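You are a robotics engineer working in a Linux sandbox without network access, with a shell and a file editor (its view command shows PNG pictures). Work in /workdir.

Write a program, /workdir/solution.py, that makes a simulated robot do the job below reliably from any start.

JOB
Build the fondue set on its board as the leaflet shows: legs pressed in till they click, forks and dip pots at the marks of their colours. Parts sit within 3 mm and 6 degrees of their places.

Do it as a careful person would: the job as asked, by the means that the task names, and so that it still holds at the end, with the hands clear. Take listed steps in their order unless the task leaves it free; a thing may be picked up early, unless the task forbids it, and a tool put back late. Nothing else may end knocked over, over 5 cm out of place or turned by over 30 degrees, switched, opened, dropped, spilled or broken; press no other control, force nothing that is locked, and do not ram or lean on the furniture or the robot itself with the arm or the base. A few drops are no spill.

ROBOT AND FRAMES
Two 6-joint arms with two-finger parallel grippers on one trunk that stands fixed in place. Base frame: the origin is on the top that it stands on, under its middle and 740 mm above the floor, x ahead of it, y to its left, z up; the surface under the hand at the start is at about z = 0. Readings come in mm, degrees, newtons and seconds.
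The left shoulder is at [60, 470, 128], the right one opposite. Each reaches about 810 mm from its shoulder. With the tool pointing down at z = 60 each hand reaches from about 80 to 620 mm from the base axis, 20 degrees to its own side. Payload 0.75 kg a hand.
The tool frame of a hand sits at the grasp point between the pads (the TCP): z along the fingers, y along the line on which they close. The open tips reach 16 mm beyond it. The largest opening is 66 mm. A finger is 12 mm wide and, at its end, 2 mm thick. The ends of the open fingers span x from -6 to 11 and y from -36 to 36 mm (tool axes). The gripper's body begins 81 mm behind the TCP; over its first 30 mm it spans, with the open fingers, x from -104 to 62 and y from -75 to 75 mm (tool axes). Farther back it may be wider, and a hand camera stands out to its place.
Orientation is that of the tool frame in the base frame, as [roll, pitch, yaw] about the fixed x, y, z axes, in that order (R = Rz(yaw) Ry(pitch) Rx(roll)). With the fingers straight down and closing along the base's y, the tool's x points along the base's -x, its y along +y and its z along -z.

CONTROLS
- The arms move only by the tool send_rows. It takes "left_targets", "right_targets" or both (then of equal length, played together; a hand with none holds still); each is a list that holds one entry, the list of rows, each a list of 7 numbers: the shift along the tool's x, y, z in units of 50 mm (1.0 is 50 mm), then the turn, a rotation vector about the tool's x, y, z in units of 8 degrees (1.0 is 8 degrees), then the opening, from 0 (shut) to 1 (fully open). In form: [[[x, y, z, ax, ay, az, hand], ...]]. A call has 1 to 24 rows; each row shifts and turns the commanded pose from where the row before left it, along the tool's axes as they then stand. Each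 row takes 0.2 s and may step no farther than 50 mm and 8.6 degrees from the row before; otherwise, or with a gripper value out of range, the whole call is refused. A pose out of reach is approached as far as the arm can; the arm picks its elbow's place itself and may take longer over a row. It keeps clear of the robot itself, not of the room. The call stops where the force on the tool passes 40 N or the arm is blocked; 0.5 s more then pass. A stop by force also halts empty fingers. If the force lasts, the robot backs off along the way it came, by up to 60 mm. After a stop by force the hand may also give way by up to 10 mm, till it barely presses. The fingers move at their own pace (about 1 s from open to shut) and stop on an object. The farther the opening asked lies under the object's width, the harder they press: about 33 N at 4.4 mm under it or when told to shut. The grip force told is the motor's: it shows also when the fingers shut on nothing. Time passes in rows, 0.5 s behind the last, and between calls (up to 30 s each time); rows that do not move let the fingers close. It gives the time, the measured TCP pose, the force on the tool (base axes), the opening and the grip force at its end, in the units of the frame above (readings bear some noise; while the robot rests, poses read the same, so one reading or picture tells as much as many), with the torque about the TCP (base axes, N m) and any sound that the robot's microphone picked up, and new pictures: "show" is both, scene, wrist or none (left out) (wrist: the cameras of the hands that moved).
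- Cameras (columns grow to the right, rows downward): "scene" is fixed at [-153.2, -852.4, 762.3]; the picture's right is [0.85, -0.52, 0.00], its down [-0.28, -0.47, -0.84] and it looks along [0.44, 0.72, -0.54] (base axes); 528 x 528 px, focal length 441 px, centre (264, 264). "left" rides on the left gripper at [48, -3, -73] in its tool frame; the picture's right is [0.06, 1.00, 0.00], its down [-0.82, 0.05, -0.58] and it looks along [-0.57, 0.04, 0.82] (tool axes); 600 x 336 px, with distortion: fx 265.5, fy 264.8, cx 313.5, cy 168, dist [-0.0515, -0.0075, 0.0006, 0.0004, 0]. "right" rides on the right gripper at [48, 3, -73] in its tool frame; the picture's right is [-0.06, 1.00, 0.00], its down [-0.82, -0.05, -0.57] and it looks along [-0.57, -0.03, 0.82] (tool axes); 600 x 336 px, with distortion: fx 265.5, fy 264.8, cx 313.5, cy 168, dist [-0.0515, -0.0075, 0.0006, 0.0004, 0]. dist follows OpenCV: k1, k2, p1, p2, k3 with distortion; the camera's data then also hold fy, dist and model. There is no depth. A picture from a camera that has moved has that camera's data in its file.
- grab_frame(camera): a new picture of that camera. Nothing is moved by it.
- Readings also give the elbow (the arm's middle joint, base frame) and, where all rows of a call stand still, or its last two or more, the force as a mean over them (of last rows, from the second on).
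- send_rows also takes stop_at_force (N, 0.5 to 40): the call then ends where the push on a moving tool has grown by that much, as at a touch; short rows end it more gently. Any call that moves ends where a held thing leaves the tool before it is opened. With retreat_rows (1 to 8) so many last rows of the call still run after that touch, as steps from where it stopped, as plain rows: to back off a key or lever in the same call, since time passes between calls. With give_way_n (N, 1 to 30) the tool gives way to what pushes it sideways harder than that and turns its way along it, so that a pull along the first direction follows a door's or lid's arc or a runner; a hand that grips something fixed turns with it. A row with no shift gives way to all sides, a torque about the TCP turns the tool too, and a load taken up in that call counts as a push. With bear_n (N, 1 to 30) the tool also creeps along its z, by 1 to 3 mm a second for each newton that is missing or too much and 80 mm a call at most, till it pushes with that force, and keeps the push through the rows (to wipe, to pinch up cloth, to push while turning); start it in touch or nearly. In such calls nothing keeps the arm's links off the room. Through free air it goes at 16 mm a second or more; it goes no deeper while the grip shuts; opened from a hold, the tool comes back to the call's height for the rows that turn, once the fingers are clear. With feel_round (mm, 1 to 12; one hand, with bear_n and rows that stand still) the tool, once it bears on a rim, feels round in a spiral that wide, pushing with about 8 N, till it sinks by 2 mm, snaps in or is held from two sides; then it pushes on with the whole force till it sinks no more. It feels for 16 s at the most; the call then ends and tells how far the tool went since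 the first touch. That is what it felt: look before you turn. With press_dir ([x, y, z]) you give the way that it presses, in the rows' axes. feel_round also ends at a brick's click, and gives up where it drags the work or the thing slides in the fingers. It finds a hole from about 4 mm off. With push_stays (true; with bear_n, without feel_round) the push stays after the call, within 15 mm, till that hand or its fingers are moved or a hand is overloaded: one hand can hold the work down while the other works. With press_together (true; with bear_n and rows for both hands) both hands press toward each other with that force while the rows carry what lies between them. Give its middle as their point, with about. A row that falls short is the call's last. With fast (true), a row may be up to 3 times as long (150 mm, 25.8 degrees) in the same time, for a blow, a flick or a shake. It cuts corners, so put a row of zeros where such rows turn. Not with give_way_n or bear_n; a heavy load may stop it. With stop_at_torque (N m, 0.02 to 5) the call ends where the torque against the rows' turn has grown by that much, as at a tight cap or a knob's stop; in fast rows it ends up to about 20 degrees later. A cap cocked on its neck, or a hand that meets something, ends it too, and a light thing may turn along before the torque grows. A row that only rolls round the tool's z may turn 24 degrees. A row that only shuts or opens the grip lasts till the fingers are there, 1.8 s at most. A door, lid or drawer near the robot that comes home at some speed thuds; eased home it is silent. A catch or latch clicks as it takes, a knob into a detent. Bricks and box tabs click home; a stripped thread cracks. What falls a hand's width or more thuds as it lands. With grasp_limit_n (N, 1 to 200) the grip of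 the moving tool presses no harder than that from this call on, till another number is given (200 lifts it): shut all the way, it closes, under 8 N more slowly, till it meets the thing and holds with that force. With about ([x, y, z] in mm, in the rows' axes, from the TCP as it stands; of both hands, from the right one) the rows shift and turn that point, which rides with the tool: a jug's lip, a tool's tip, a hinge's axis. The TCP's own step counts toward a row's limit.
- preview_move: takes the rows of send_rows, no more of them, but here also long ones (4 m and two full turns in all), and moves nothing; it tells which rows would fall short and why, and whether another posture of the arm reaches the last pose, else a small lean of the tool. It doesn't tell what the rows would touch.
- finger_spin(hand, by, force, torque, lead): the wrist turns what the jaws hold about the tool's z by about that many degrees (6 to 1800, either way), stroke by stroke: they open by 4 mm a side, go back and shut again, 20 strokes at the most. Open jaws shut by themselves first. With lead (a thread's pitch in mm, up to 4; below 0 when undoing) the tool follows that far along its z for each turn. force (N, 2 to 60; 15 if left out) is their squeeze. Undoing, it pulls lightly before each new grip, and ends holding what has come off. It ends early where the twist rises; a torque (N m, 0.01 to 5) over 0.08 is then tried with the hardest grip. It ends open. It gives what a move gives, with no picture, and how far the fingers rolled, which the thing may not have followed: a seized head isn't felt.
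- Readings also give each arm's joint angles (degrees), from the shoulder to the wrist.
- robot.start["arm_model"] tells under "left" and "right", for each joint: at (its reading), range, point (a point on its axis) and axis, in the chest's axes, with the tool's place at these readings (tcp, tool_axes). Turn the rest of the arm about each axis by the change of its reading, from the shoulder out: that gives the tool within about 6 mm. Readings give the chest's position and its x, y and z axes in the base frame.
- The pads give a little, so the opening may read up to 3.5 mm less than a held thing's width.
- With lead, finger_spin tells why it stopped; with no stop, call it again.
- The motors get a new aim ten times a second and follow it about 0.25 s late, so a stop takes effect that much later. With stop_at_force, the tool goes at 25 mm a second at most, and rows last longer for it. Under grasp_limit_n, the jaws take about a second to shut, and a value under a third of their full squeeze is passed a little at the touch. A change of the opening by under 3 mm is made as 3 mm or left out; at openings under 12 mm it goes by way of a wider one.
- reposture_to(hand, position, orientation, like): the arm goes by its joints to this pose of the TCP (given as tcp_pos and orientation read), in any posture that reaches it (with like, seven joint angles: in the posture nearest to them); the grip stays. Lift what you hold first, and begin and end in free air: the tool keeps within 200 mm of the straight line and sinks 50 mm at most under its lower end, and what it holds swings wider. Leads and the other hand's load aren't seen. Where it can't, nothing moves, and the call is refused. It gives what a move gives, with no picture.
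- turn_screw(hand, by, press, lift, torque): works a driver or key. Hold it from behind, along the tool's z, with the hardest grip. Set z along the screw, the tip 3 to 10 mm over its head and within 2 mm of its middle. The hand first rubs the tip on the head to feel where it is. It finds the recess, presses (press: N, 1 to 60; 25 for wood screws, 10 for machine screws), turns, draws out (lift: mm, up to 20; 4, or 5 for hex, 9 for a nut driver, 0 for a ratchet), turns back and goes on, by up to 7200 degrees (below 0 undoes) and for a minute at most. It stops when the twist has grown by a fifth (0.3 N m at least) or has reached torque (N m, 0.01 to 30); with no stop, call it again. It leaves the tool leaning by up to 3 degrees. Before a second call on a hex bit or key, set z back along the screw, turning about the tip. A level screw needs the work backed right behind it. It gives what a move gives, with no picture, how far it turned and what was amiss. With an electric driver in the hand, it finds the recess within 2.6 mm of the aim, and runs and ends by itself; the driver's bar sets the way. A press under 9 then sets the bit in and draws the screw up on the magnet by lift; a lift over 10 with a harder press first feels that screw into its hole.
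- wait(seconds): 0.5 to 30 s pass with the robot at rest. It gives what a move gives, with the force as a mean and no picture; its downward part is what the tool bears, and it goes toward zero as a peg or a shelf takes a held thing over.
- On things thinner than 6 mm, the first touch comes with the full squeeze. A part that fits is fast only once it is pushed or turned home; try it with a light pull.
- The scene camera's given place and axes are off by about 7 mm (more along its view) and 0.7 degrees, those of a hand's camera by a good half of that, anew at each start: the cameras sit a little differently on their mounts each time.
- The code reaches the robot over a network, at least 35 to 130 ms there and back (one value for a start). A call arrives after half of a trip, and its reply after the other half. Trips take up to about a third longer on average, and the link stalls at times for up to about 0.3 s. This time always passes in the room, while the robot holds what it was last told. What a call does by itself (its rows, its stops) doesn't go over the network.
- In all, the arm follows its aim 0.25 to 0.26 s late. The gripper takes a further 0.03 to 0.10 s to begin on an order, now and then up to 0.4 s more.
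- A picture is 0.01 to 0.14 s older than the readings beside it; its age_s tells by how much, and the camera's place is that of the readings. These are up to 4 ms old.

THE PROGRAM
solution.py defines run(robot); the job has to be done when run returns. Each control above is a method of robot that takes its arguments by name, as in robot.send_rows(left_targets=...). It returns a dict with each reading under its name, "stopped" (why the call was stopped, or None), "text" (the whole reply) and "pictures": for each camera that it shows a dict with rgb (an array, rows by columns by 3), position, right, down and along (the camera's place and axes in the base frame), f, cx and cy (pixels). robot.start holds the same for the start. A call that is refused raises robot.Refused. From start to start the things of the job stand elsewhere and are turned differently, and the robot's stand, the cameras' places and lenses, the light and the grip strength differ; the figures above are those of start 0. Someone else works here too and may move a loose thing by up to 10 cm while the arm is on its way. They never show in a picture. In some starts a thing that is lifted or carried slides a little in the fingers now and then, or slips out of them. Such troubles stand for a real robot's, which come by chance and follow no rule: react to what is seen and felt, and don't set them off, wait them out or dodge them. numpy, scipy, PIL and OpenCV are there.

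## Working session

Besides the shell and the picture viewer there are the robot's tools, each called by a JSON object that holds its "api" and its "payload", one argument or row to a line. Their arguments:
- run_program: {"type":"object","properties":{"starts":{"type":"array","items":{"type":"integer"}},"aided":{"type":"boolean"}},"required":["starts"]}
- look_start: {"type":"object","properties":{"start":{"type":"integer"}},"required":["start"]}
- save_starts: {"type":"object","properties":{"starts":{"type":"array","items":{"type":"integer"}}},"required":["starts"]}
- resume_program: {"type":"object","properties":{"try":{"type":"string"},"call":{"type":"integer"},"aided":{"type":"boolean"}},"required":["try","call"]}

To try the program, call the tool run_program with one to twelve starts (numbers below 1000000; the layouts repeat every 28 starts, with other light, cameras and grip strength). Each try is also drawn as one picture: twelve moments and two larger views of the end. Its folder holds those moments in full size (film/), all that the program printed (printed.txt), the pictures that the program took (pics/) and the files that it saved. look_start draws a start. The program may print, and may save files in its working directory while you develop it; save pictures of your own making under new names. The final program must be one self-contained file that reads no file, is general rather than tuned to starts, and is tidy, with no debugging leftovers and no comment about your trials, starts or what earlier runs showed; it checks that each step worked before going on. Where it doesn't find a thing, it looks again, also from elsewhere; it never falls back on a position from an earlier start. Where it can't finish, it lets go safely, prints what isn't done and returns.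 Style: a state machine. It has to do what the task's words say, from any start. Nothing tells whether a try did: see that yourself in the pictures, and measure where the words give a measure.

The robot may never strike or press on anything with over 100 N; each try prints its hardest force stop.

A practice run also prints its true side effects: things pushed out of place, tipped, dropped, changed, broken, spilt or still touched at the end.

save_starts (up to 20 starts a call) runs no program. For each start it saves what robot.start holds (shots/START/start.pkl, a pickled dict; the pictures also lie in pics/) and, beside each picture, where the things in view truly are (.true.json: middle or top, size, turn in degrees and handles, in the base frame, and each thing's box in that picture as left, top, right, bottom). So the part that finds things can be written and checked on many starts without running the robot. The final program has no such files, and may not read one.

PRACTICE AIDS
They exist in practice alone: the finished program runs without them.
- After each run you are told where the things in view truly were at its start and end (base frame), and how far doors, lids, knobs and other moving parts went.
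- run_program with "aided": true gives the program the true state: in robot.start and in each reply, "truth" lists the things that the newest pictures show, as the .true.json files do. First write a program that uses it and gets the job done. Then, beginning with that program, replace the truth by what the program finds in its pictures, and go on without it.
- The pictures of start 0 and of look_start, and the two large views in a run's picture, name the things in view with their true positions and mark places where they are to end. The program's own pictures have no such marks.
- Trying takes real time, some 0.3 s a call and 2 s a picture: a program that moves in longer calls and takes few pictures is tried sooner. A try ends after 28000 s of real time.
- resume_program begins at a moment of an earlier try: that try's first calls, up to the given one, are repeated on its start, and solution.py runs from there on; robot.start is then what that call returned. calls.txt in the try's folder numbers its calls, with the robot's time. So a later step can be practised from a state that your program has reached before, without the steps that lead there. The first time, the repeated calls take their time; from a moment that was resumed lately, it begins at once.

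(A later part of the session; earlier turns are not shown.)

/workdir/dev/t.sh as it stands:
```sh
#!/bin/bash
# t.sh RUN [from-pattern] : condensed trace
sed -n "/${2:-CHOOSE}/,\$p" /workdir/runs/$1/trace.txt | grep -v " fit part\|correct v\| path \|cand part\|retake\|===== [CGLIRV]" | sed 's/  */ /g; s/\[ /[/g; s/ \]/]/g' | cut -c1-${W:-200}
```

```bash
cd /workdir; W=190 dev/t.sh 017_start0 "PLAN" | grep -v "follow\|APPROACH\|== PLAN\|graspmiss" | sed 's/held change=\[[^]]*\]/held/; s/ at=.*view/ v/' | cut -c1-150
```

```text
332 0 r plan part=blue dip pot cost=1.09 style=(1, 5) angle=330 steps=0 goal=[68. -155. 11.] final=True
339 593 r gripping miss=[-0.97 0.66 -0.24]
341 595 r held slid=[-0.71 0.16 -1. -0.15 -1.61 0.02] scores=[72.22 72.54 0.89] v=3
343 597 r held slid=[-0.07 -0.1 -0.22 0.24 -1.17 -0.01] scores=[74.19 76.48 0.92] v=4
345 600 r held slid=[0.04 -0.21 -0.18 0.79 -0.78 -0.] scores=[72.97 72.96 0.89] v=5
347 603 r held slid=[0.16 -0.01 -0.17 -0.05 0.03 -0.01] scores=[73.54 75.24 0.91] v=6
347 603 r aligned miss=[-0.33 0.01 19.14 -0.14 -0.16 0.15]
349 606 r held slid=[-0.33 0.02 0.12 -0.08 -0.47 0.] scores=[55.63 56.42 0.94] v=7
349 606 r lowered miss=[-0.02 0.42 0.08 -0.15 -0.15 0.16]
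352 610 verify part=blue dip pot miss=[-0.25 0.66 -0.14 0.24 0.51 -0.] heard=[]
352 610 r plan part=yellow dip pot cost=2.39 style=(1, 15) angle=15 steps=19 goal=[0. -155. 11.] final=True
358 619 r gripping miss=[0.35 0.14 -0.12]
360 621 r held slid=[-0.17 0.14 0.02 -0.19 -0.67 0.01] scores=[72.05 72.46 0.93] v=12
362 623 r held slid=[-0.03 0.04 0.12 -0.03 -0.08 0.] scores=[73.05 73.55 0.93] v=13
364 628 r held slid=[0.09 -0.05 -0.12 0.09 -0.13 -0.01] scores=[71.97 73.55 0.91] v=14
366 630 r held slid=[0.06 -0.08 -0.12 0.07 -0.14 -0.01] scores=[71.49 72.1 0.91] v=15
366 630 r aligned miss=[0.8 -0.71 17.93 -0.08 0.03 -0.34]
368 633 r held slid=[0.11 -0.1 -0.22 0.24 -0.18 -0.02] scores=[68.59 72.34 0.9] v=16
368 633 r aligned miss=[0.23 -0.75 18.67 -0.02 0.16 -0.45]
370 636 r held slid=[0.05 -0.09 -0.06 0.34 -0.13 -0.03] scores=[71.39 72.63 0.91] v=17
370 636 r aligned miss=[0.07 0.29 19.05 -0.03 0.29 -0.04]
372 638 r held slid=[-0.51 -0.16 -0.11 0.29 -0.86 -0.02] scores=[48.9 54.41 0.78] v=18
372 638 r lowered miss=[0.17 -0.09 0.57 -0.1 -0.26 0.29]
375 643 verify part=yellow dip pot miss=[0.63 0.33 0.7 0.75 -0.94 -0.] heard=[]
375 643 r plan part=green dip pot cost=1.13 style=(1, 5) angle=315 steps=22 goal=[-68. -155. 11.] final=True
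381 651 r gripping miss=[-0.28 -0.83 0.18]
383 652 r held slid=[-1.01 0.29 -1.03 -0.77 -1.26 0.01] scores=[69.44 71.71 0.87] v=23
385 655 r held slid=[-2.62 -0.13 1.63 0.6 -2.77 -0.02] scores=[64.69 72.78 0.8] v=24
387 660 r held slid=[0.16 -0.17 -0.38 0.58 0.35 -0.02] scores=[74.28 75.84 0.91] v=25
389 662 r held slid=[0.28 -0.1 -0.38 0.23 0.52 -0.01] scores=[68.63 73.08 0.86] v=26
389 662 r aligned miss=[0.36 0.71 19.72 0.18 -0.05 -0.13]
391 665 r held slid=[0.27 -0.08 -0.35 0.17 0.35 0.] scores=[73.18 76.34 0.91] v=27
391 665 r aligned miss=[-0.16 -0.08 19.85 0.04 -0.07 0.07]
393 667 r held slid=[-0.07 -0.12 -0.06 0.19 0.12 -0.] scores=[55.34 55.07 0.88] v=28
393 667 r lowered miss=[0.26 0.51 0.6 0.02 -0.17 0.06]
396 672 verify part=green dip pot miss=[0.09 -0.25 1.18 -0.95 0.08 0.01] heard=[]
396 672 l plan part=purple fork cost=0.27 style=(1, 5) angle=0 steps=14 goal=[50. 135. 28.] final=True
405 690 l gripping miss=[0.88 -0.52 -0.34]
407 692 l held slid=[0.97 -0.67 -0.16 0.36 0.54 -0.02] scores=[19.35 19.89 1.] v=33
409 697 l held slid=[1.21 0.74 -0.08 -0.3 0.57 -0.] scores=[18.01 20.41 0.95] v=34
412 706 l held slid=[2.59 -0.07 0.61 0.05 1.47 -0.01] scores=[18.16 21.91 0.95] v=35
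414 709 l held slid=[2.54 -0.1 0.58 0.08 1.44 -0.01] scores=[18.25 21.99 0.95] v=36
414 709 l aligned miss=[-1.66 1.96 111.79 0.29 -0.07 0.16]
416 712 l held slid=[1.89 0. 0.35 0.03 1.03 -0.01] scores=[18.46 20.94 0.95] v=37
416 712 l aligned miss=[-2.04 -0.85 111.51 -0.04 -0.19 -0.46]
418 714 l held slid=[2.6 -0.03 0.63 0.06 1.48 -0.01] scores=[18.56 21.97 0.95] v=38
418 714 l aligned miss=[-1.74 -1.43 109.71 -0.1 0.19 0.45]
420 717 l held slid=[2.58 -0.01 0.65 0.05 1.47 -0.01] scores=[18.61 21.92 0.95] v=39
420 717 l aligned miss=[0.03 0.35 110.48 0.17 -0.09 -0.24]
422 720 l held slid=[0.68 0.3 -0.22 -0.1 0.22 -0.01] scores=[18.27 20.82 0.9] v=40
422 720 l lowered miss=[-0.12 0.38 89.31 0.19 -0.02 -0.14]
424 724 l held slid=[1.07 -0.4 0.48 0.17 0.71 -0.] scores=[10.62 11.77 0.52] v=41
424 724 l lowered miss=[-0.12 -0.55 2.83 -0.17 -0.2 -0.36]
427 728 verify part=purple fork miss=[1.27 0.78 1.7 0.22 -0.61 -0.] heard=[]
427 728 l plan part=white fork cost=0.32 style=(1, 5) angle=330 steps=17 goal=[0. 135. 28.] final=True
436 745 l gripping miss=[0.93 -0.2 -0.06]
438 747 l held slid=[-9.79 1.26 7.22 -0.44 -4.25 0.] scores=[9.26 14.72 0.45] v=46
438 747 ===== FINISH white fork cpu 9
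 [216.27 48.6 -0.11]]
```

```bash
cd /workdir && wc -l src/*.py dev/*.py
```

```text
   133 src/10_geom.py
   260 src/20_vision.py
   235 src/30_models.py
   292 src/40_arm.py
   198 src/50_plan.py
   124 src/60_scene.py
   327 src/70_job.py
    38 dev/base.py
    14 dev/build.py
    32 dev/e2.py
    52 dev/e3.py
     7 dev/ed.py
    34 dev/kin.py
    38 dev/lib.py
    14 dev/mont.py
    29 dev/refine.py
    12 dev/show.py
    73 dev/trace.py
    52 dev/v0.py
    10 dev/x1.py
    13 dev/x2.py
    22 dev/x3.py
    20 dev/x4.py
  2029 total
```

```bash
cd /workdir && cat src/10_geom.py src/20_vision.py
```

```text
"""Builds the fondue set on its board, in the order of the leaflet.

All planning is done in the board's frame: the origin lies on the table under the
middle of the burner's recess, x points to the far side, y to the fork bridge, z up.
Each arm is calibrated against the marks on the board with its own hand camera.
Lengths are in mm; angles are in radians unless a name or a call says degrees.
"""
from dataclasses import dataclass, field, replace
from enum import Enum, auto
from itertools import combinations, product

import cv2
import numpy as np
from scipy.optimize import least_squares
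from scipy.spatial.transform import Rotation

rad, deg, norm = np.radians, np.degrees, np.linalg.norm
EX, EY, EZ = np.eye(3)


# ---------------------------------------------------------------- poses

def turn(vector):
    return cv2.Rodrigues(np.asarray(vector, float))[0]


def turn_vector(matrix):
    return Rotation.from_matrix(matrix).as_rotvec()


def pose(position=(0, 0, 0), axes=None):
    out = np.eye(4)
    out[:3, 3] = position
    if axes is not None:
        out[:3, :3] = axes
    return out


def upright(x, y, z=0.0, yaw=0.0):
    return pose((x, y, z), turn(yaw * EZ))


def level(frame, z=None):
    """The frame stood upright, at another height if one is given."""
    return upright(*frame[:2, 3], frame[2, 3] if z is None else z, yaw_of(frame))


def inverse(frame):
    return pose(-frame[:3, :3].T @ frame[:3, 3], frame[:3, :3].T)


def apply(frame, points):
    return np.asarray(points, float) @ frame[:3, :3].T + frame[:3, 3]


def nudged(frame, twist):
    """The frame shifted by twist[:3] and turned about its own origin by twist[3:]."""
    return pose(frame[:3, 3] + twist[:3], turn(twist[3:]) @ frame[:3, :3])


def shifted(frame, shift):
    return pose(frame[:3, 3] + shift, frame[:3, :3])


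def twist_between(start, end):
    return np.r_[end[:3, 3] - start[:3, 3], turn_vector(end[:3, :3] @ start[:3, :3].T)]


def spread(*sigmas):
    """Covariance of a twist from three lengths and three angles in degrees."""
    return np.diag(np.r_[sigmas[:3], rad(sigmas[3:])] ** 2)


def wrap(angle):
    return (angle + np.pi) % (2 * np.pi) - np.pi


def yaw_of(frame):
    return np.arctan2(frame[1, 0], frame[0, 0])


def tilt_of(frame):
    return np.arccos(np.clip(frame[2, 2], -1, 1))


def polar(angle, radius=1.0):
    angle = np.asarray(angle, float)
    return radius * np.stack([np.cos(angle), np.sin(angle), 0 * angle], -1)


def tool_axes(heading, lean=0.0):
    """Fingers down, the camera facing `heading`, the tips swung forward by `lean`."""
    return turn(heading * EZ) @ turn((np.pi - lean) * EY)


# ---------------------------------------------------------------- arm kinematics

UPPER_ARM, FOREARM, HAND = np.array([59.55, 0.0, 300.0]), 300.0, 199.7
JOINT_LOW = rad([-170, -100, 21, -120, 15, -168])
JOINT_HIGH = rad([170, 67, 170, 120, 122, 168])


def forward(q):
    """Tool pose in the shoulder's frame and its Jacobian."""
    waist = turn(q[0] * EZ)
    upper = waist @ turn(q[1] * EY)
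    fore = upper @ turn(q[2] * EY)
    rolled = fore @ turn(q[3] * EZ)
    hand = rolled @ turn(q[4] * EY) @ turn(q[5] * EZ)
    elbow = upper @ UPPER_ARM
    wrist = elbow + FOREARM * fore[:, 2]
    tcp = wrist + HAND * hand[:, 2]
    axes = np.array([EZ, waist[:, 1], waist[:, 1], fore[:, 2], rolled[:, 1], hand[:, 2]])
    levers = tcp - np.array([0 * elbow, 0 * elbow, elbow, wrist, wrist, wrist])
    return pose(tcp, hand), np.vstack([np.cross(axes, levers).T, axes.T])


def backward(tool):
    """Elbow-up joint angles for a tool pose in the shoulder's frame, stretched if too far."""
    wrist = tool[:3, 3] - HAND * tool[:3, 2]
    upper, kink = norm(UPPER_ARM), np.arctan2(UPPER_ARM[0], UPPER_ARM[2])
    bend = np.arccos(np.clip((wrist @ wrist - upper ** 2 - FOREARM ** 2) / (2 * upper * FOREARM), -1, 1))
    waist = np.arctan2(wrist[1], wrist[0])
    shoulder = (np.arctan2(np.hypot(*wrist[:2]), wrist[2]) - kink
                - np.arctan2(FOREARM * np.sin(bend), upper + FOREARM * np.cos(bend)))
    rest = (turn(waist * EZ) @ turn((shoulder + bend + kink) * EY)).T @ tool[:3, :3]
    return np.array([waist, shoulder, bend + kink, np.arctan2(rest[1, 2], rest[0, 2]),
                     np.arccos(np.clip(rest[2, 2], -1, 1)), np.arctan2(rest[2, 1], -rest[2, 0])])


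def within_limits(q):
    return bool((q > JOINT_LOW).all() and (q < JOINT_HIGH).all())



# ---------------------------------------------------------------- pictures

TABLE_RGB = np.array([112.0, 128.0, 142.0])

# A pixel has a tone where every row (r, g, b, constant) gives more than zero.
TONES = {
    "table": [(-1.09, 0, 1, 0), (1.55, 0, -1, 0), (-.47, 1, -.47, 0), (.55, -1, .55, 0), (0, 1, 0, -70)],
    "red": [(1, -1.7, 0, -5), (0, 1, -.62, 6), (0, -.62, 1, 14)],
    "yellow": [(0, 1, -2, -5), (-.62, 1, 0, 0), (1, -1, 0, 0)],
    "green": [(-1.25, 1, 0, -6), (0, 1, -1.15, -6)],
    "blue": [(0, -1.3, 1, -5), (-1.05, 1, 0, 0)],
    "purple": [(0, -1.3, 1, -5), (1, -1.05, 0, -3)],
    "white": [(0, 0, 1, -125), (-.78, 0, 1, 0), (1, 0, -1, 4)],
    "cream": [(0, 0, 1, -60), (-.58, 0, 1, 0), (1, 0, -1, 0)],
    "brass": [(0, 1, -2.2, 0), (-.52, 1, 0, 0), (1, -1.1, 0, -10)],
    "black": [(0, -1, 0, 120), (-.72, 0, 1, 3), (1, 0, -.93, 2), (.58, -1, .58, 3)],
    "wood": [(1, -1.15, 0, 0), (-.58, 1, 0, 0), (0, 1, -1.2, 0), (0, -.42, 1, 0)],
}

# The mix of r, g and b that falls off outwards across an edge; None takes any change.
CONTRASTS = {
    "red": (.7, -.7, -.2), "yellow": (0, .6, -.8), "green": (-.7, .7, 0), "blue": (-.7, 0, .7),
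    "purple": (0, -.8, .6), "white": (0, 0, 1), "dark": (-.6, -.6, -.3), "warm": (.7, 0, -.7),
    "brass": (.3, .3, -.9), "bright": (.6, .6, .3),
}


class View:
    """One picture, balanced on the table's colour, with the pose of its camera."""

    def __init__(self, picture, eye, gains):
        self.eye = eye
        self.focal = np.array([picture["f"], picture.get("fy", picture["f"])])
        self.centre = np.array([picture["cx"], picture["cy"]])
        self.lens = picture.get("dist", np.zeros(5))
        rgb = cv2.GaussianBlur(np.asarray(picture["rgb"], np.float32), (0, 0), 0.7)
        self.gains = balance(rgb, gains)
        self.rgb = rgb * self.gains.astype(np.float32)
        self.hidden = np.zeros(rgb.shape[:2], np.uint8)
        self.tones = {}

    def project(self, points):
        local = (np.asarray(points, float) - self.eye[:3, 3]) @ self.eye[:3, :3]
        depth = np.maximum(local[..., 2], 1e-3)
        x, y = np.clip(local[..., 0] / depth, -50, 50), np.clip(local[..., 1] / depth, -50, 50)
        r2 = np.minimum(x * x + y * y, 2.5)
        k1, k2, p1, p2, k3 = self.lens
        scale = 1 + r2 * (k1 + r2 * (k2 + r2 * k3)) + 2 * (p1 * y + p2 * x) * (r2 < 2.5)
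        return np.stack([x * scale + p2 * r2, y * scale + p1 * r2], -1) * self.focal + self.centre

    def depth(self, points):
        return (np.asarray(points, float) - self.eye[:3, 3]) @ self.eye[:3, 2]

    def tone(self, name):
        if name not in self.tones:
            rows = np.array(TONES[name], np.float32)
            plain = ((self.rgb @ rows[:, :3].T + rows[:, 3]).min(-1) > 0).astype(np.uint8)
            self.tones[name] = cv2.dilate(plain, np.ones((3, 3), np.uint8))
        return self.tones[name]

    def cover(self, hulls, margin=3):
        """A mask of the pixels that lie behind the fingers or in any of the convex hulls."""
        mask = np.zeros_like(self.hidden)
        for hull in hulls:
            ahead = hull[self.depth(hull) > 10]
            if len(ahead) > 2:
                cv2.fillConvexPoly(mask, cv2.convexHull(self.project(ahead).round().astype(np.int32)), 1)
        return cv2.dilate(mask, np.ones((2 * margin + 1,) * 2, np.uint8)) | self.hidden


def sample(image, pixels, outside=0):
    pixels = pixels.astype(np.float32)
    return cv2.remap(image, pixels[..., 0], pixels[..., 1], cv2.INTER_LINEAR, borderValue=outside)


def balance(rgb, gains):
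    """Channel gains that give the table its usual colour; the old ones if too little of it shows."""
    red, green, blue = np.moveaxis(rgb[::3, ::3], -1, 0) + 1
    table = ((blue > 1.08 * red) & (blue < 1.65 * red) & (green > 55)
             & (abs(green / np.sqrt(red * blue) - 1.02) < 0.06))
    if table.mean() < 0.08:
        return gains
    return TABLE_RGB / np.median(rgb[::3, ::3][table], 0)


# ---------------------------------------------------------------- fitting outlines to pictures

@dataclass
class Edge:
    """A piece of outline. `shape` gives its points, tangents and outward directions for an eye."""
    shape: object
    contrast: str = None
    frame: np.ndarray = field(default_factory=pose)

    def trace(self, eye):
        points, along, out = self.shape(apply(inverse(self.frame), eye))
        return apply(self.frame, points), along @ self.frame[:3, :3].T, out @ self.frame[:3, :3].T


def rim(radius, z, contrast=None, side=0, hollow=False):
    """A level circle; `side` keeps only its arc that is far from (+1) or near to (-1) the eye."""
    out = polar(np.linspace(0, 2 * np.pi, int(np.clip(2.2 * radius, 24, 140)), endpoint=False))
    points = z * EZ + radius * out

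    def shape(eye):
        rays = points - eye
        keep = side * (rays * out).sum(1) >= 0.05 * abs(side) * norm(rays, axis=1)
        return points[keep], np.cross(EZ, out)[keep], (-out if hollow else out)[keep]
    return Edge(shape, contrast)


def flanks(r0, z0, r1, z1, contrast=None):
    """The two straight outlines of an upright cone."""
    share = np.linspace(0, 1, int(np.clip((z1 - z0) / 2.5, 3, 20)))

    def shape(eye):
        cosine = (r0 + (eye[2] - z0) * (r1 - r0) / (z1 - z0)) / max(norm(eye[:2]), 1e-6)
        if abs(cosine) > 0.9:
            return np.zeros((3, 0, 3))
        out = np.repeat(polar(np.arctan2(eye[1], eye[0]) + np.arccos(cosine) * np.array([1, -1])), len(share), 0)
        along = (r1 - r0) * out + (z1 - z0) * EZ
        return z0 * EZ + r0 * out + np.tile(share, 2)[:, None] * along, along / (z1 - z0), out
    return Edge(shape, contrast)


def border(start, end, out, contrast=None):
    """A straight edge; `out` points away from the face that it bounds."""
    along = np.subtract(end, start)
    points = np.linspace(start, end, int(np.clip(norm(along) / 4, 6, 24)))
    return Edge(lambda eye: (points, 0 * points + along / norm(along), 0 * points + out), contrast)


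def carried(items, frame):
    """Copies of edges or solids, taken along by a frame."""
    return [replace(item, frame=frame @ item.frame) for item in items]


@dataclass
class Fit:
    frame: np.ndarray
    covariance: np.ndarray
    matched: int
    share: float
    score: float

    @property
    def good(self):
        return self.matched >= 18 and self.share > 0.45


def find_edges(view, mask, edges, frame, window, floor):
    """Looks across the expected outline. Gives the model points that the picture should show,
    their normals in the picture, the pixels found and whether each was found at all."""
    traces = [edge.trace(apply(inverse(frame), view.eye[:3, 3])) for edge in edges]
    points, along, out = (np.vstack([trace[k] for trace in traces]) for k in range(3))
    if not len(points):
        return points, np.zeros((0, 2)), np.zeros((0, 2)), np.zeros(0, bool)
    mix = np.repeat([CONTRASTS.get(edge.contrast, (0, 0, 0)) for edge in edges], [len(t[0]) for t in traces], 0)
    pixels = view.project(apply(frame, points))
    tangent = view.project(apply(frame, points + 0.1 * along)) - pixels
    normal = tangent[:, ::-1] * (1, -1) / (norm(tangent, axis=1)[:, None] + 1e-9)
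    normal *= np.sign(((view.project(apply(frame, points + 0.1 * out)) - pixels) * normal).sum(1))[:, None]
    steps = np.arange(-window - 1.5, window + 1.6, 0.5)
    grid = pixels[:, None] + normal[:, None] * steps[:, None]
    colours = sample(view.rgb, grid)
    change = colours[:, :-4] - colours[:, 4:]
    strength = np.where(mix.any(1)[:, None], (change * mix[:, None]).sum(-1), norm(change, axis=-1))
    blocked = sample(mask, grid, 1) > 0
    blocked = blocked[:, :-4] | blocked[:, 4:]
    before, middle, after = strength[:, :-2], strength[:, 1:-1], strength[:, 2:]
    peaks = (middle > before) & (middle >= after) & (middle > 9) & ~blocked[:, 1:-1]
    offsets = steps[3:-3] + 0.25 * (before - after) / np.minimum(before - 2 * middle + after, -1e-6)
    best = np.where(peaks, np.sqrt(abs(middle)) / (1 + (offsets / window) ** 2), 0).argmax(1)
    rows = np.arange(len(points))
    world = apply(frame, points)
    shown = ~blocked[:, blocked.shape[1] // 2] & (view.depth(world) > 30) & (world[:, 2] > floor)
    found = pixels + normal * offsets[rows, best][:, None]
    return points[shown], normal[shown], found[shown], peaks[rows, best][shown]


def fit_outline(sights, guess, prior, pivot=None, windows=(9, 6, 4, 2.5, 2), floor=-np.inf):
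    """The pose that best matches the (view, mask, edges) sights, given a Gaussian prior on its
    twist about the pivot. What lies under the floor is taken as hidden."""
    pivot = pose(guess[:3, 3] if pivot is None else pivot)
    anchor, twist, weight = inverse(pivot) @ guess, np.zeros(6), np.linalg.inv(prior)
    for window in windows:
        seen = [(sight[0], *find_edges(*sight, nudged(pivot, twist) @ anchor, window, floor)) for sight in sights]
        for _ in range(4):
            moved = nudged(pivot, twist)
            misses, slopes = [], []
            for view, points, normal, found, hit in seen:
                world = apply(moved @ anchor, points[hit])
                across = ((view.project(world + np.vstack([0 * EX, 0.01 * np.eye(3)])[:, None]) - found[hit])
                          * normal[hit]).sum(-1)
                slope = (across[1:] - across[0]).T / 0.01
                misses.append(across[0])
                slopes.append(np.hstack([slope, np.cross(world - moved[:3, 3], slope)]))
            miss, slope = np.concatenate(misses), np.vstack(slopes)
            trust = 1 / (1 + (miss / (0.3 * window)) ** 2) ** 2 / max(0.25 * window, 0.7) ** 2
            information = weight + slope.T @ (slope * trust[:, None])
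            twist = twist - np.linalg.solve(information, weight @ twist + slope.T @ (miss * trust))
    matched = int((abs(miss) < 1.2).sum())
    return Fit(nudged(pivot, twist) @ anchor, np.linalg.inv(information), matched,
               matched / max(sum(len(entry[1]) for entry in seen), 1), np.exp(-miss ** 2 / 2).sum())


# ---------------------------------------------------------------- searching by colours

@dataclass
class Sign:
    """Points of a thing that show a tone or, if it isn't `wanted`, don't."""
    points: np.ndarray
    tone: str
    wanted: bool = True


def circles(z, *radii, count=10):
    return np.vstack([z * EZ + polar(2 * np.pi * (np.arange(count) + k / 2) / count, radius)
                      for k, radius in enumerate(radii)])


def places_around(centre, reach, step, yaws=(0,)):
    """Rows of x, y and yaw on a grid."""
    axes = [middle + np.arange(-half, half + step / 2, step) for middle, half in zip(centre, np.ones(2) * reach)]
    return np.stack(np.meshgrid(*axes, yaws), -1).reshape(-1, 3)


def agreement(sign, sights, places, z=0.0):
    """For each place, the share of the sign's visible points that look as they should."""
    cos, sin = np.cos(places[:, 2:]), np.sin(places[:, 2:])
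    x, y, height = sign.points.T
    points = np.stack([places[:, :1] + cos * x - sin * y, places[:, 1:2] + sin * x + cos * y, 0 * cos + height + z], -1)
    right, shown = np.zeros((2, len(places)))
    for view, mask in sights:
        column, row = np.moveaxis(view.project(points).round().astype(int), -1, 0)
        visible = (column >= 0) & (column < mask.shape[1]) & (row >= 0) & (row < mask.shape[0])
        column, row = column * visible, row * visible
        weight = visible * (mask[row, column] == 0) * np.minimum(1, (350 / np.maximum(view.depth(points), 1)) ** 2)
        right += (weight * (view.tone(sign.tone)[row, column] == sign.wanted)).mean(1)
        shown += weight.mean(1)
    return right / np.maximum(shown, 0.3)


def best_places(signs, sights, places, z=0.0, count=1, apart=30):
    """The (score, frame) pairs of the places where all signs hold best."""
    score = np.ones(len(places))
    for sign in signs:
        score *= 0.1 + 0.9 * agreement(sign, sights, places, z)
        keep = np.argsort(-score)[:max(3000, len(score) // 12)]
        score, places = score[keep], places[keep]
    found = []
    while len(places) and len(found) < count:
        near = norm(places[:, :2] - places[0, :2], axis=1) < apart
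        peak = near & (score >= 0.9 * score[0]) & (abs(wrap(places[:, 2] - places[0, 2])) < 0.3)
        yaw = places[0, 2] + wrap(places[peak, 2] - places[0, 2]).mean()
        found.append((score[0] ** (1 / len(signs)), upright(*places[peak, :2].mean(0), z, yaw)))
        score, places = score[~near], places[~near]
    return found
```

```bash
cd /workdir && cat src/30_models.py
```

```text
# ---------------------------------------------------------------- solids

@dataclass(eq=False)
class Solid:
    """A box or, if `round`, a cylinder along its z, given by its middle and half sizes."""
    half: np.ndarray
    round: bool
    frame: np.ndarray

    def distance(self, points):
        """From points given as three rows of coordinates; zero inside."""
        x, y, z = abs(self.frame[:3, :3].T @ (np.reshape(points, (3, -1)) - self.frame[:3, 3:]))
        x, y = (np.sqrt(x * x + y * y), 0) if self.round else (x, y)
        return np.sqrt(sum(np.maximum(value - half, 0) ** 2 for value, half in zip((x, y, z), self.half)))

    def surface(self, step=12):
        counts = np.ceil(2 * self.half / step).astype(int) + 1
        if self.round:
            points = np.vstack([circles(z, self.half[0], count=3 * counts[0] + 3)
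                                for z in np.linspace(-1, 1, counts[2]) * self.half[2]])
            return apply(self.frame, points)
        grid = np.array(list(product(*[np.linspace(-1, 1, count) for count in counts])))
        return apply(self.frame, grid[abs(grid).max(1) == 1] * self.half)

    @property
    def extent(self):
        return abs(self.frame[:3, :3]) @ self.half

    @property
    def top(self):
        return self.frame[2, 3] + self.extent[2]


def box(x0, x1, y0, y1, z0, z1):
    low, high = np.array([x0, y0, z0], float), np.array([x1, y1, z1], float)
    return Solid((high - low) / 2, False, pose((high + low) / 2))


def post(radius, z0, z1, x=0.0, y=0.0):
    return Solid(np.array([radius, radius, (z1 - z0) / 2]), True, pose((x, y, (z0 + z1) / 2)))


def clearance(clouds, solids):
    """The least distance, up to 30 mm, from each cloud of points to the solids or the table."""
    clouds = np.ascontiguousarray(clouds.transpose(2, 0, 1))
    low, high = clouds.min(2).T, clouds.max(2).T
    least = np.minimum(low[:, 2], 30)
    for solid in solids:
        middle, extent = solid.frame[:3, 3], solid.extent
        near = np.maximum(middle - extent - high, low - middle - extent).max(1) < least
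        if near.any():
            least[near] = np.minimum(least[near], solid.distance(clouds[:, near]).reshape(near.sum(), -1).min(1))
    return least


# ---------------------------------------------------------------- the gripper, in the tool's frame

FULL_GAP = 66.0
PAD_X = 2.0
GRIPPER_BODY = np.vstack([solid.surface(step) for solid, step in (
    (box(-25, 25, -75, 75, -106, -79), 14), (box(-105, -39, -28, 28, -140, -96), 16),
    (box(36, 62, -12, 12, -92, -66), 14), (box(-32, 26, -34, 34, -235, -125), 30))])


def finger_points(gap):
    """Points on the two fingers, from sections given as z, least x, greatest x and thickness."""
    sections = np.array([(18, -5, 9, 2.5), (-38, -15, 21, 21), (-45, -17, 26, 29), (-81, -24, 26, 42)])
    depths = np.r_[np.linspace(18, -38, 8), -45, -57, -69]
    least, most, thick = (np.interp(-depths, -sections[:, 0], sections[:, k]) for k in (1, 2, 3))
    return [np.array([(x, side * (gap / 2 + y), z) for z, a, b, c in zip(depths, least, most, thick)
                      for x in (a, (a + b) / 2, b) for y in (0, c)]) for side in (-1, 1)]


def finger_hulls(gap):
    """What the camera sees of the fingers, as convex pieces."""
    tip = [(x, y, 17.5) for x in (-4, 7.5) for y in (0.6, 1.5)] + [(-17, 2.5, -58), (20.5, 20, -39), (-10, 20, -39)]
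    root = [(-17, 2.5, -58), (21, 8, -41), (21.5, 31, -41), (19, 35, -44), (5, 42, -64)]
    return [(np.array(hull) + gap / 2 * EY) * (1, side, 1) for hull in (tip, root) for side in (-1, 1)]


def finger_edges(gap):
    lines = [((-3.9, 1.2, 15), (-13.5, 1.2, -38), -EY), ((8.6, 0.9, 14), (18, 15.7, -25), EY + EZ),
             ((6.5, 0.3, 16.6), (-1.7, 1.1, 18.8), EZ - EY)]
    return [border((start + gap / 2 * EY) * (1, side, 1), (end + gap / 2 * EY) * (1, side, 1), out * (1, side, 1), "dark")
            for start, end, out in lines for side in (-1, 1)]


# ---------------------------------------------------------------- the fixtures

BOARD_TOP, RECESS_FLOOR, BRIDGE_TOP = 22.0, 11.0, 130.0
FORK_MARKS = {"purple": (50, 135), "white": (0, 135), "blue": (-50, 135),
              "green": (50, 175), "yellow": (0, 175), "red": (-50, 175)}
DIP_MARKS = {"blue": (68, -155), "yellow": (0, -155), "green": (-68, -155)}
SOCKETS = polar(rad([0, 240, 120]), 66)[:, :2]

BOARD = [box(-105, 105, -186, 200, 0, BOARD_TOP), box(-90, 90, 115, 195, 118, BRIDGE_TOP),
         post(5, BOARD_TOP, 118, 78, 155), post(5, BOARD_TOP, 118, -78, 155)]
BOARD_EDGES = [
    rim(31, 22.2, "dark"), border((105, -180, 22), (105, 190, 22), EX), border((-105, -180, 22), (-105, 190, 22), -EX),
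    *(edge for at in SOCKETS for edge in carried([rim(4.15, 22.5, "dark"), rim(8.9, 22.7)], upright(*at))),
    *(edge for colour, at in DIP_MARKS.items()
      for edge in carried([rim(31, 22.5, colour), rim(25.3, 22.5, colour, hollow=True)], upright(*at)))]
BRIDGE_EDGES = [
    *(border((x, 118, 130.3), (x, 192, 130.3), np.sign(x) * EX) for x in (-90, 90)),
    *(border((-85, y, 130.3), (85, y, 130.3), np.sign(y - 155) * EY) for y in (115, 195)),
    *(edge for colour, at in FORK_MARKS.items()
      for edge in carried([rim(14.9, 130.9, colour), rim(4.75, 130.9, "dark")], upright(*at)))]
BRIDGE_SIGNS = [Sign(circles(131, 10, count=6) + (*FORK_MARKS[colour], 0), colour)
                for colour in ("purple", "green", "blue", "red", "yellow", "white")]
DIP_MARK_SIGNS = [Sign(circles(22.5, 28, count=14) + (*at, 0), colour) for colour, at in DIP_MARKS.items()]

RACK = [box(-100, 100, -62, 65, 0, 20), box(-90, 90, -20, 60, 116, 128),
        box(-90, -76, -16, 56, 20, 116), box(76, 90, -16, 56, 20, 116)]
RACK_FORKS = {"purple": (0, 40), "green": (50, 0), "red": (0, 0), "blue": (-50, 40), "yellow": (50, 40),
              "white": (-50, 0)}
RACK_LEGS = [(60, -44), (0, -44), (-60, -44)]
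RACK_SIGNS = [Sign(np.linspace((*at, 135), (*at, 182), 5), colour) for colour, at in RACK_FORKS.items()]

RING_STAND = [box(-81, 81, 22, 34, 0, 18), box(-81, 81, -34, -22, 0, 18), box(-11, 11, -22, 22, 0, 12)]

LEAFLET = [box(0, 190, -215, 215, 0, 5), *carried([box(0, 40, -215, 215, 0, 320)], pose(axes=turn(rad(14) * EY)))]
LEAFLET_SIGNS = [Sign(np.linspace((2, -200, 6), (2, 200, 6), 12), "cream"),
                 Sign(np.linspace((-12, -200, 0), (-12, 200, 0), 12), "cream", False),
                 Sign(np.array([(x, y, 0) for x in (0, 10) for y in (-225, 225)]), "cream", False)]

# In the robot's base frame: the arms' feet, the scene camera's stand and the limits of the working space.
ROBOT = [*(post(radius, 0, top, 60, y) for y in (-470, 470) for radius, top in ((108, 15), (76, 85), (60, 160))),
         post(60, 0, 120, -22), post(35, 0, 500, -22), box(-200, -30, -400, 400, 0, 600),
         box(-200, 900, 800, 900, 0, 900), box(850, 900, -900, 900, 0, 900)]


# ---------------------------------------------------------------- the parts

@dataclass(eq=False)
class Kind:
    """What a part looks like and how it is handled. Its frame stands upright under its middle."""
    edges: list
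    solids: list
    signs: list
    pinch: tuple        # radius and height of the point between the pads
    depth: float        # how far that point lies beyond the TCP
    width: float        # what the fingers close on
    opening: float      # the gap with which they come and go
    leans: tuple        # degrees, the best first
    sink: float         # how deep it enters its seat
    turns: int = 24     # its symmetry
    shows_from: float = 8   # the height at which its edges begin
    hangs: float = 0    # how deep it hangs in a hole of the bridge, if it can't stand by itself


HANDLE = pose((0, 0, 32.5), turn(rad(82) * EY))

BURNER = Kind([rim(19.95, 35.1, "dark", 1), rim(19.9, 34.1, "dark", -1), rim(29.6, 35.1), rim(29.7, 1.5, side=-1)],
              [post(30, 0, 35)],
              [Sign(circles(35, 25), "cream"), Sign(circles(33, 6, 13, count=6), "black"),
               Sign(circles(35, 38), "cream", False), Sign(circles(35, 40), "black", False)],
              (0, 24), 8, 60, 66, (5, 15, 25, -5), 11)
SNUFFER = Kind([rim(26.78, 9, "brass", 1), rim(26.76, 7.6, "brass", -1), rim(7.25, 23.1, "dark", 1),
                flanks(6.5, 14, 7.4, 22, "dark")], [post(27, 0, 10), post(8, 10, 24)],
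               [Sign(circles(9, 20), "brass"), Sign(circles(22, 2, count=3), "black"),
                Sign(circles(9, 34), "brass", False)],
               (0, 19), 9.5, 14.4, 34, (5, 15, 25, -5), 8)
LEG = Kind([flanks(6.3, 21, 6.3, 72, "dark"), rim(7.6, 11, "dark", -1), rim(7.8, 81, "dark", 1),
            rim(7.8, 81, "bright", -1), flanks(2.9, 84, 1.6, 87)],
           [post(8, 11, 81), post(3.5, 0, 87)], [Sign(np.linspace(18 * EZ, 76 * EZ, 8), "black")],
           (0, 62), 6, 12.6, 32, (10, 20, 0, 30, 36), 11, shows_from=11, hangs=11)
# A leg slides through the fingers before it clicks, so it is pressed on its collar, astride its pin.
LEG_PIN = replace(LEG, pinch=(0, 83), depth=15.5, width=5.6, opening=9, leans=(10, 20, 30), sink=0, hangs=0)
RING = Kind([rim(76.8, 6, "dark", 1), rim(76.8, 0.3, "dark", -1), rim(45.4, 6, "dark", -1, True),
             rim(45.2, 1, "dark", 1, True),
             *(edge for at in SOCKETS for edge in carried([rim(3.4, 6)], upright(*at)))], [post(77, 0, 6)],
            [Sign(circles(6, 54, 70), "black"), Sign(circles(6, 87, count=14), "black", False),
             Sign(circles(6, 12, 30, count=6), "black", False)],
            (61, 3), 10, 31.5, 44, (0, 10, 20), 6, 3)
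POT = Kind([rim(59.7, 62.6, "red", hollow=True), rim(64.25, 63.1, side=1), rim(63.25, 15.8, side=-1),
            *carried([flanks(8.1, 80, 9.6, 116, "red")], HANDLE)],
           [post(65, 0, 63), *carried([post(11, 62, 124)], HANDLE)],
           [Sign(circles(62, 62.3, count=16), "red"), Sign(circles(62, 25, 50), "cream"),
            Sign(circles(62, 90), "red", False)],
           (61.5, 45), 2, 5, 28, (0, 10, 20), 8, 1)
HANDLE_SIGNS = [Sign(apply(HANDLE, np.linspace(85 * EZ, 118 * EZ, 6)), "red"),
                *(Sign(apply(HANDLE, [(0, y, z) for y in (-24, 24) for z in (100, 110, 120)]), tone, False)
                  for tone in ("red", "cream"))]
LID = Kind([rim(64.5, 11.4, side=1), rim(64.5, 8, side=-1), rim(11.3, 39.3, side=1)],
           [post(65, 0, 14), post(35, 14, 22), post(13, 22, 40)],
           [Sign(circles(14, 30, 56), "red"), Sign(circles(10, 76, count=14), "red", False)],
           (0, 35), 8, 24, 46, (5, 15, 25, 35), 8)


def dip_kind(colour):
    return Kind([rim(22.45, 37.5, colour, hollow=True), rim(25.85, 37.1, side=1), flanks(24.2, 8, 25.5, 33),
                 rim(24.1, 2.75, side=-1)], [post(26, 0, 38)],
                [Sign(circles(37, 24.3, count=14), colour), Sign(circles(37, 7, 16, count=6), "cream"),
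                 Sign(circles(37, 45), colour, False)],
                (0, 28), 5, 51, 66, (5, 15, 25, -5), 11)


def fork_kind(colour):
    return Kind([flanks(6.95, 106, 6.9, 135, colour), flanks(6.9, 135, 6.25, 155, colour), rim(5, 159.7, colour, 1),
                 rim(6.2, 102, colour, -1)], [post(7, 102, 160), post(2, 0, 102)],
                [Sign(np.linspace(108 * EZ, 156 * EZ, 8), colour)],
                (0, 128), 6, 13.8, 28, (5, 13, -3, 20), 102, shows_from=102, hangs=102)


@dataclass(eq=False)
class Part:
    name: str
    kind: Kind
    seat: np.ndarray
    stored: np.ndarray = None   # its place in the rack
    frame: np.ndarray = None
    handled: bool = False
    placed: bool = False
    tries: int = 0

    @property
    def solids(self):
        return [] if self.frame is None else carried(self.kind.solids, self.frame)


def parts_in_order():
    return [Part("burner", BURNER, upright(0, 0, RECESS_FLOOR)),
            Part("snuffer", SNUFFER, upright(0, 0, RECESS_FLOOR + 27.5)),
            *(Part(f"leg {k + 1}", LEG, upright(*SOCKETS[k], 12.5), upright(*RACK_LEGS[k], 9))
              for k in range(3)),
            Part("trivet ring", RING, upright(0, 0, 93.5)),
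            Part("pot", POT, upright(0, 0, 91.5)),
            Part("lid", LID, upright(0, 0, 146.5)),
            *(Part(f"{colour} dip pot", dip_kind(colour), upright(*at, RECESS_FLOOR))
              for colour, at in DIP_MARKS.items()),
            *(Part(f"{colour} fork", fork_kind(colour), upright(*at, BRIDGE_TOP - 102),
                   upright(*RACK_FORKS[colour], 26))
              for colour, at in FORK_MARKS.items())]
```

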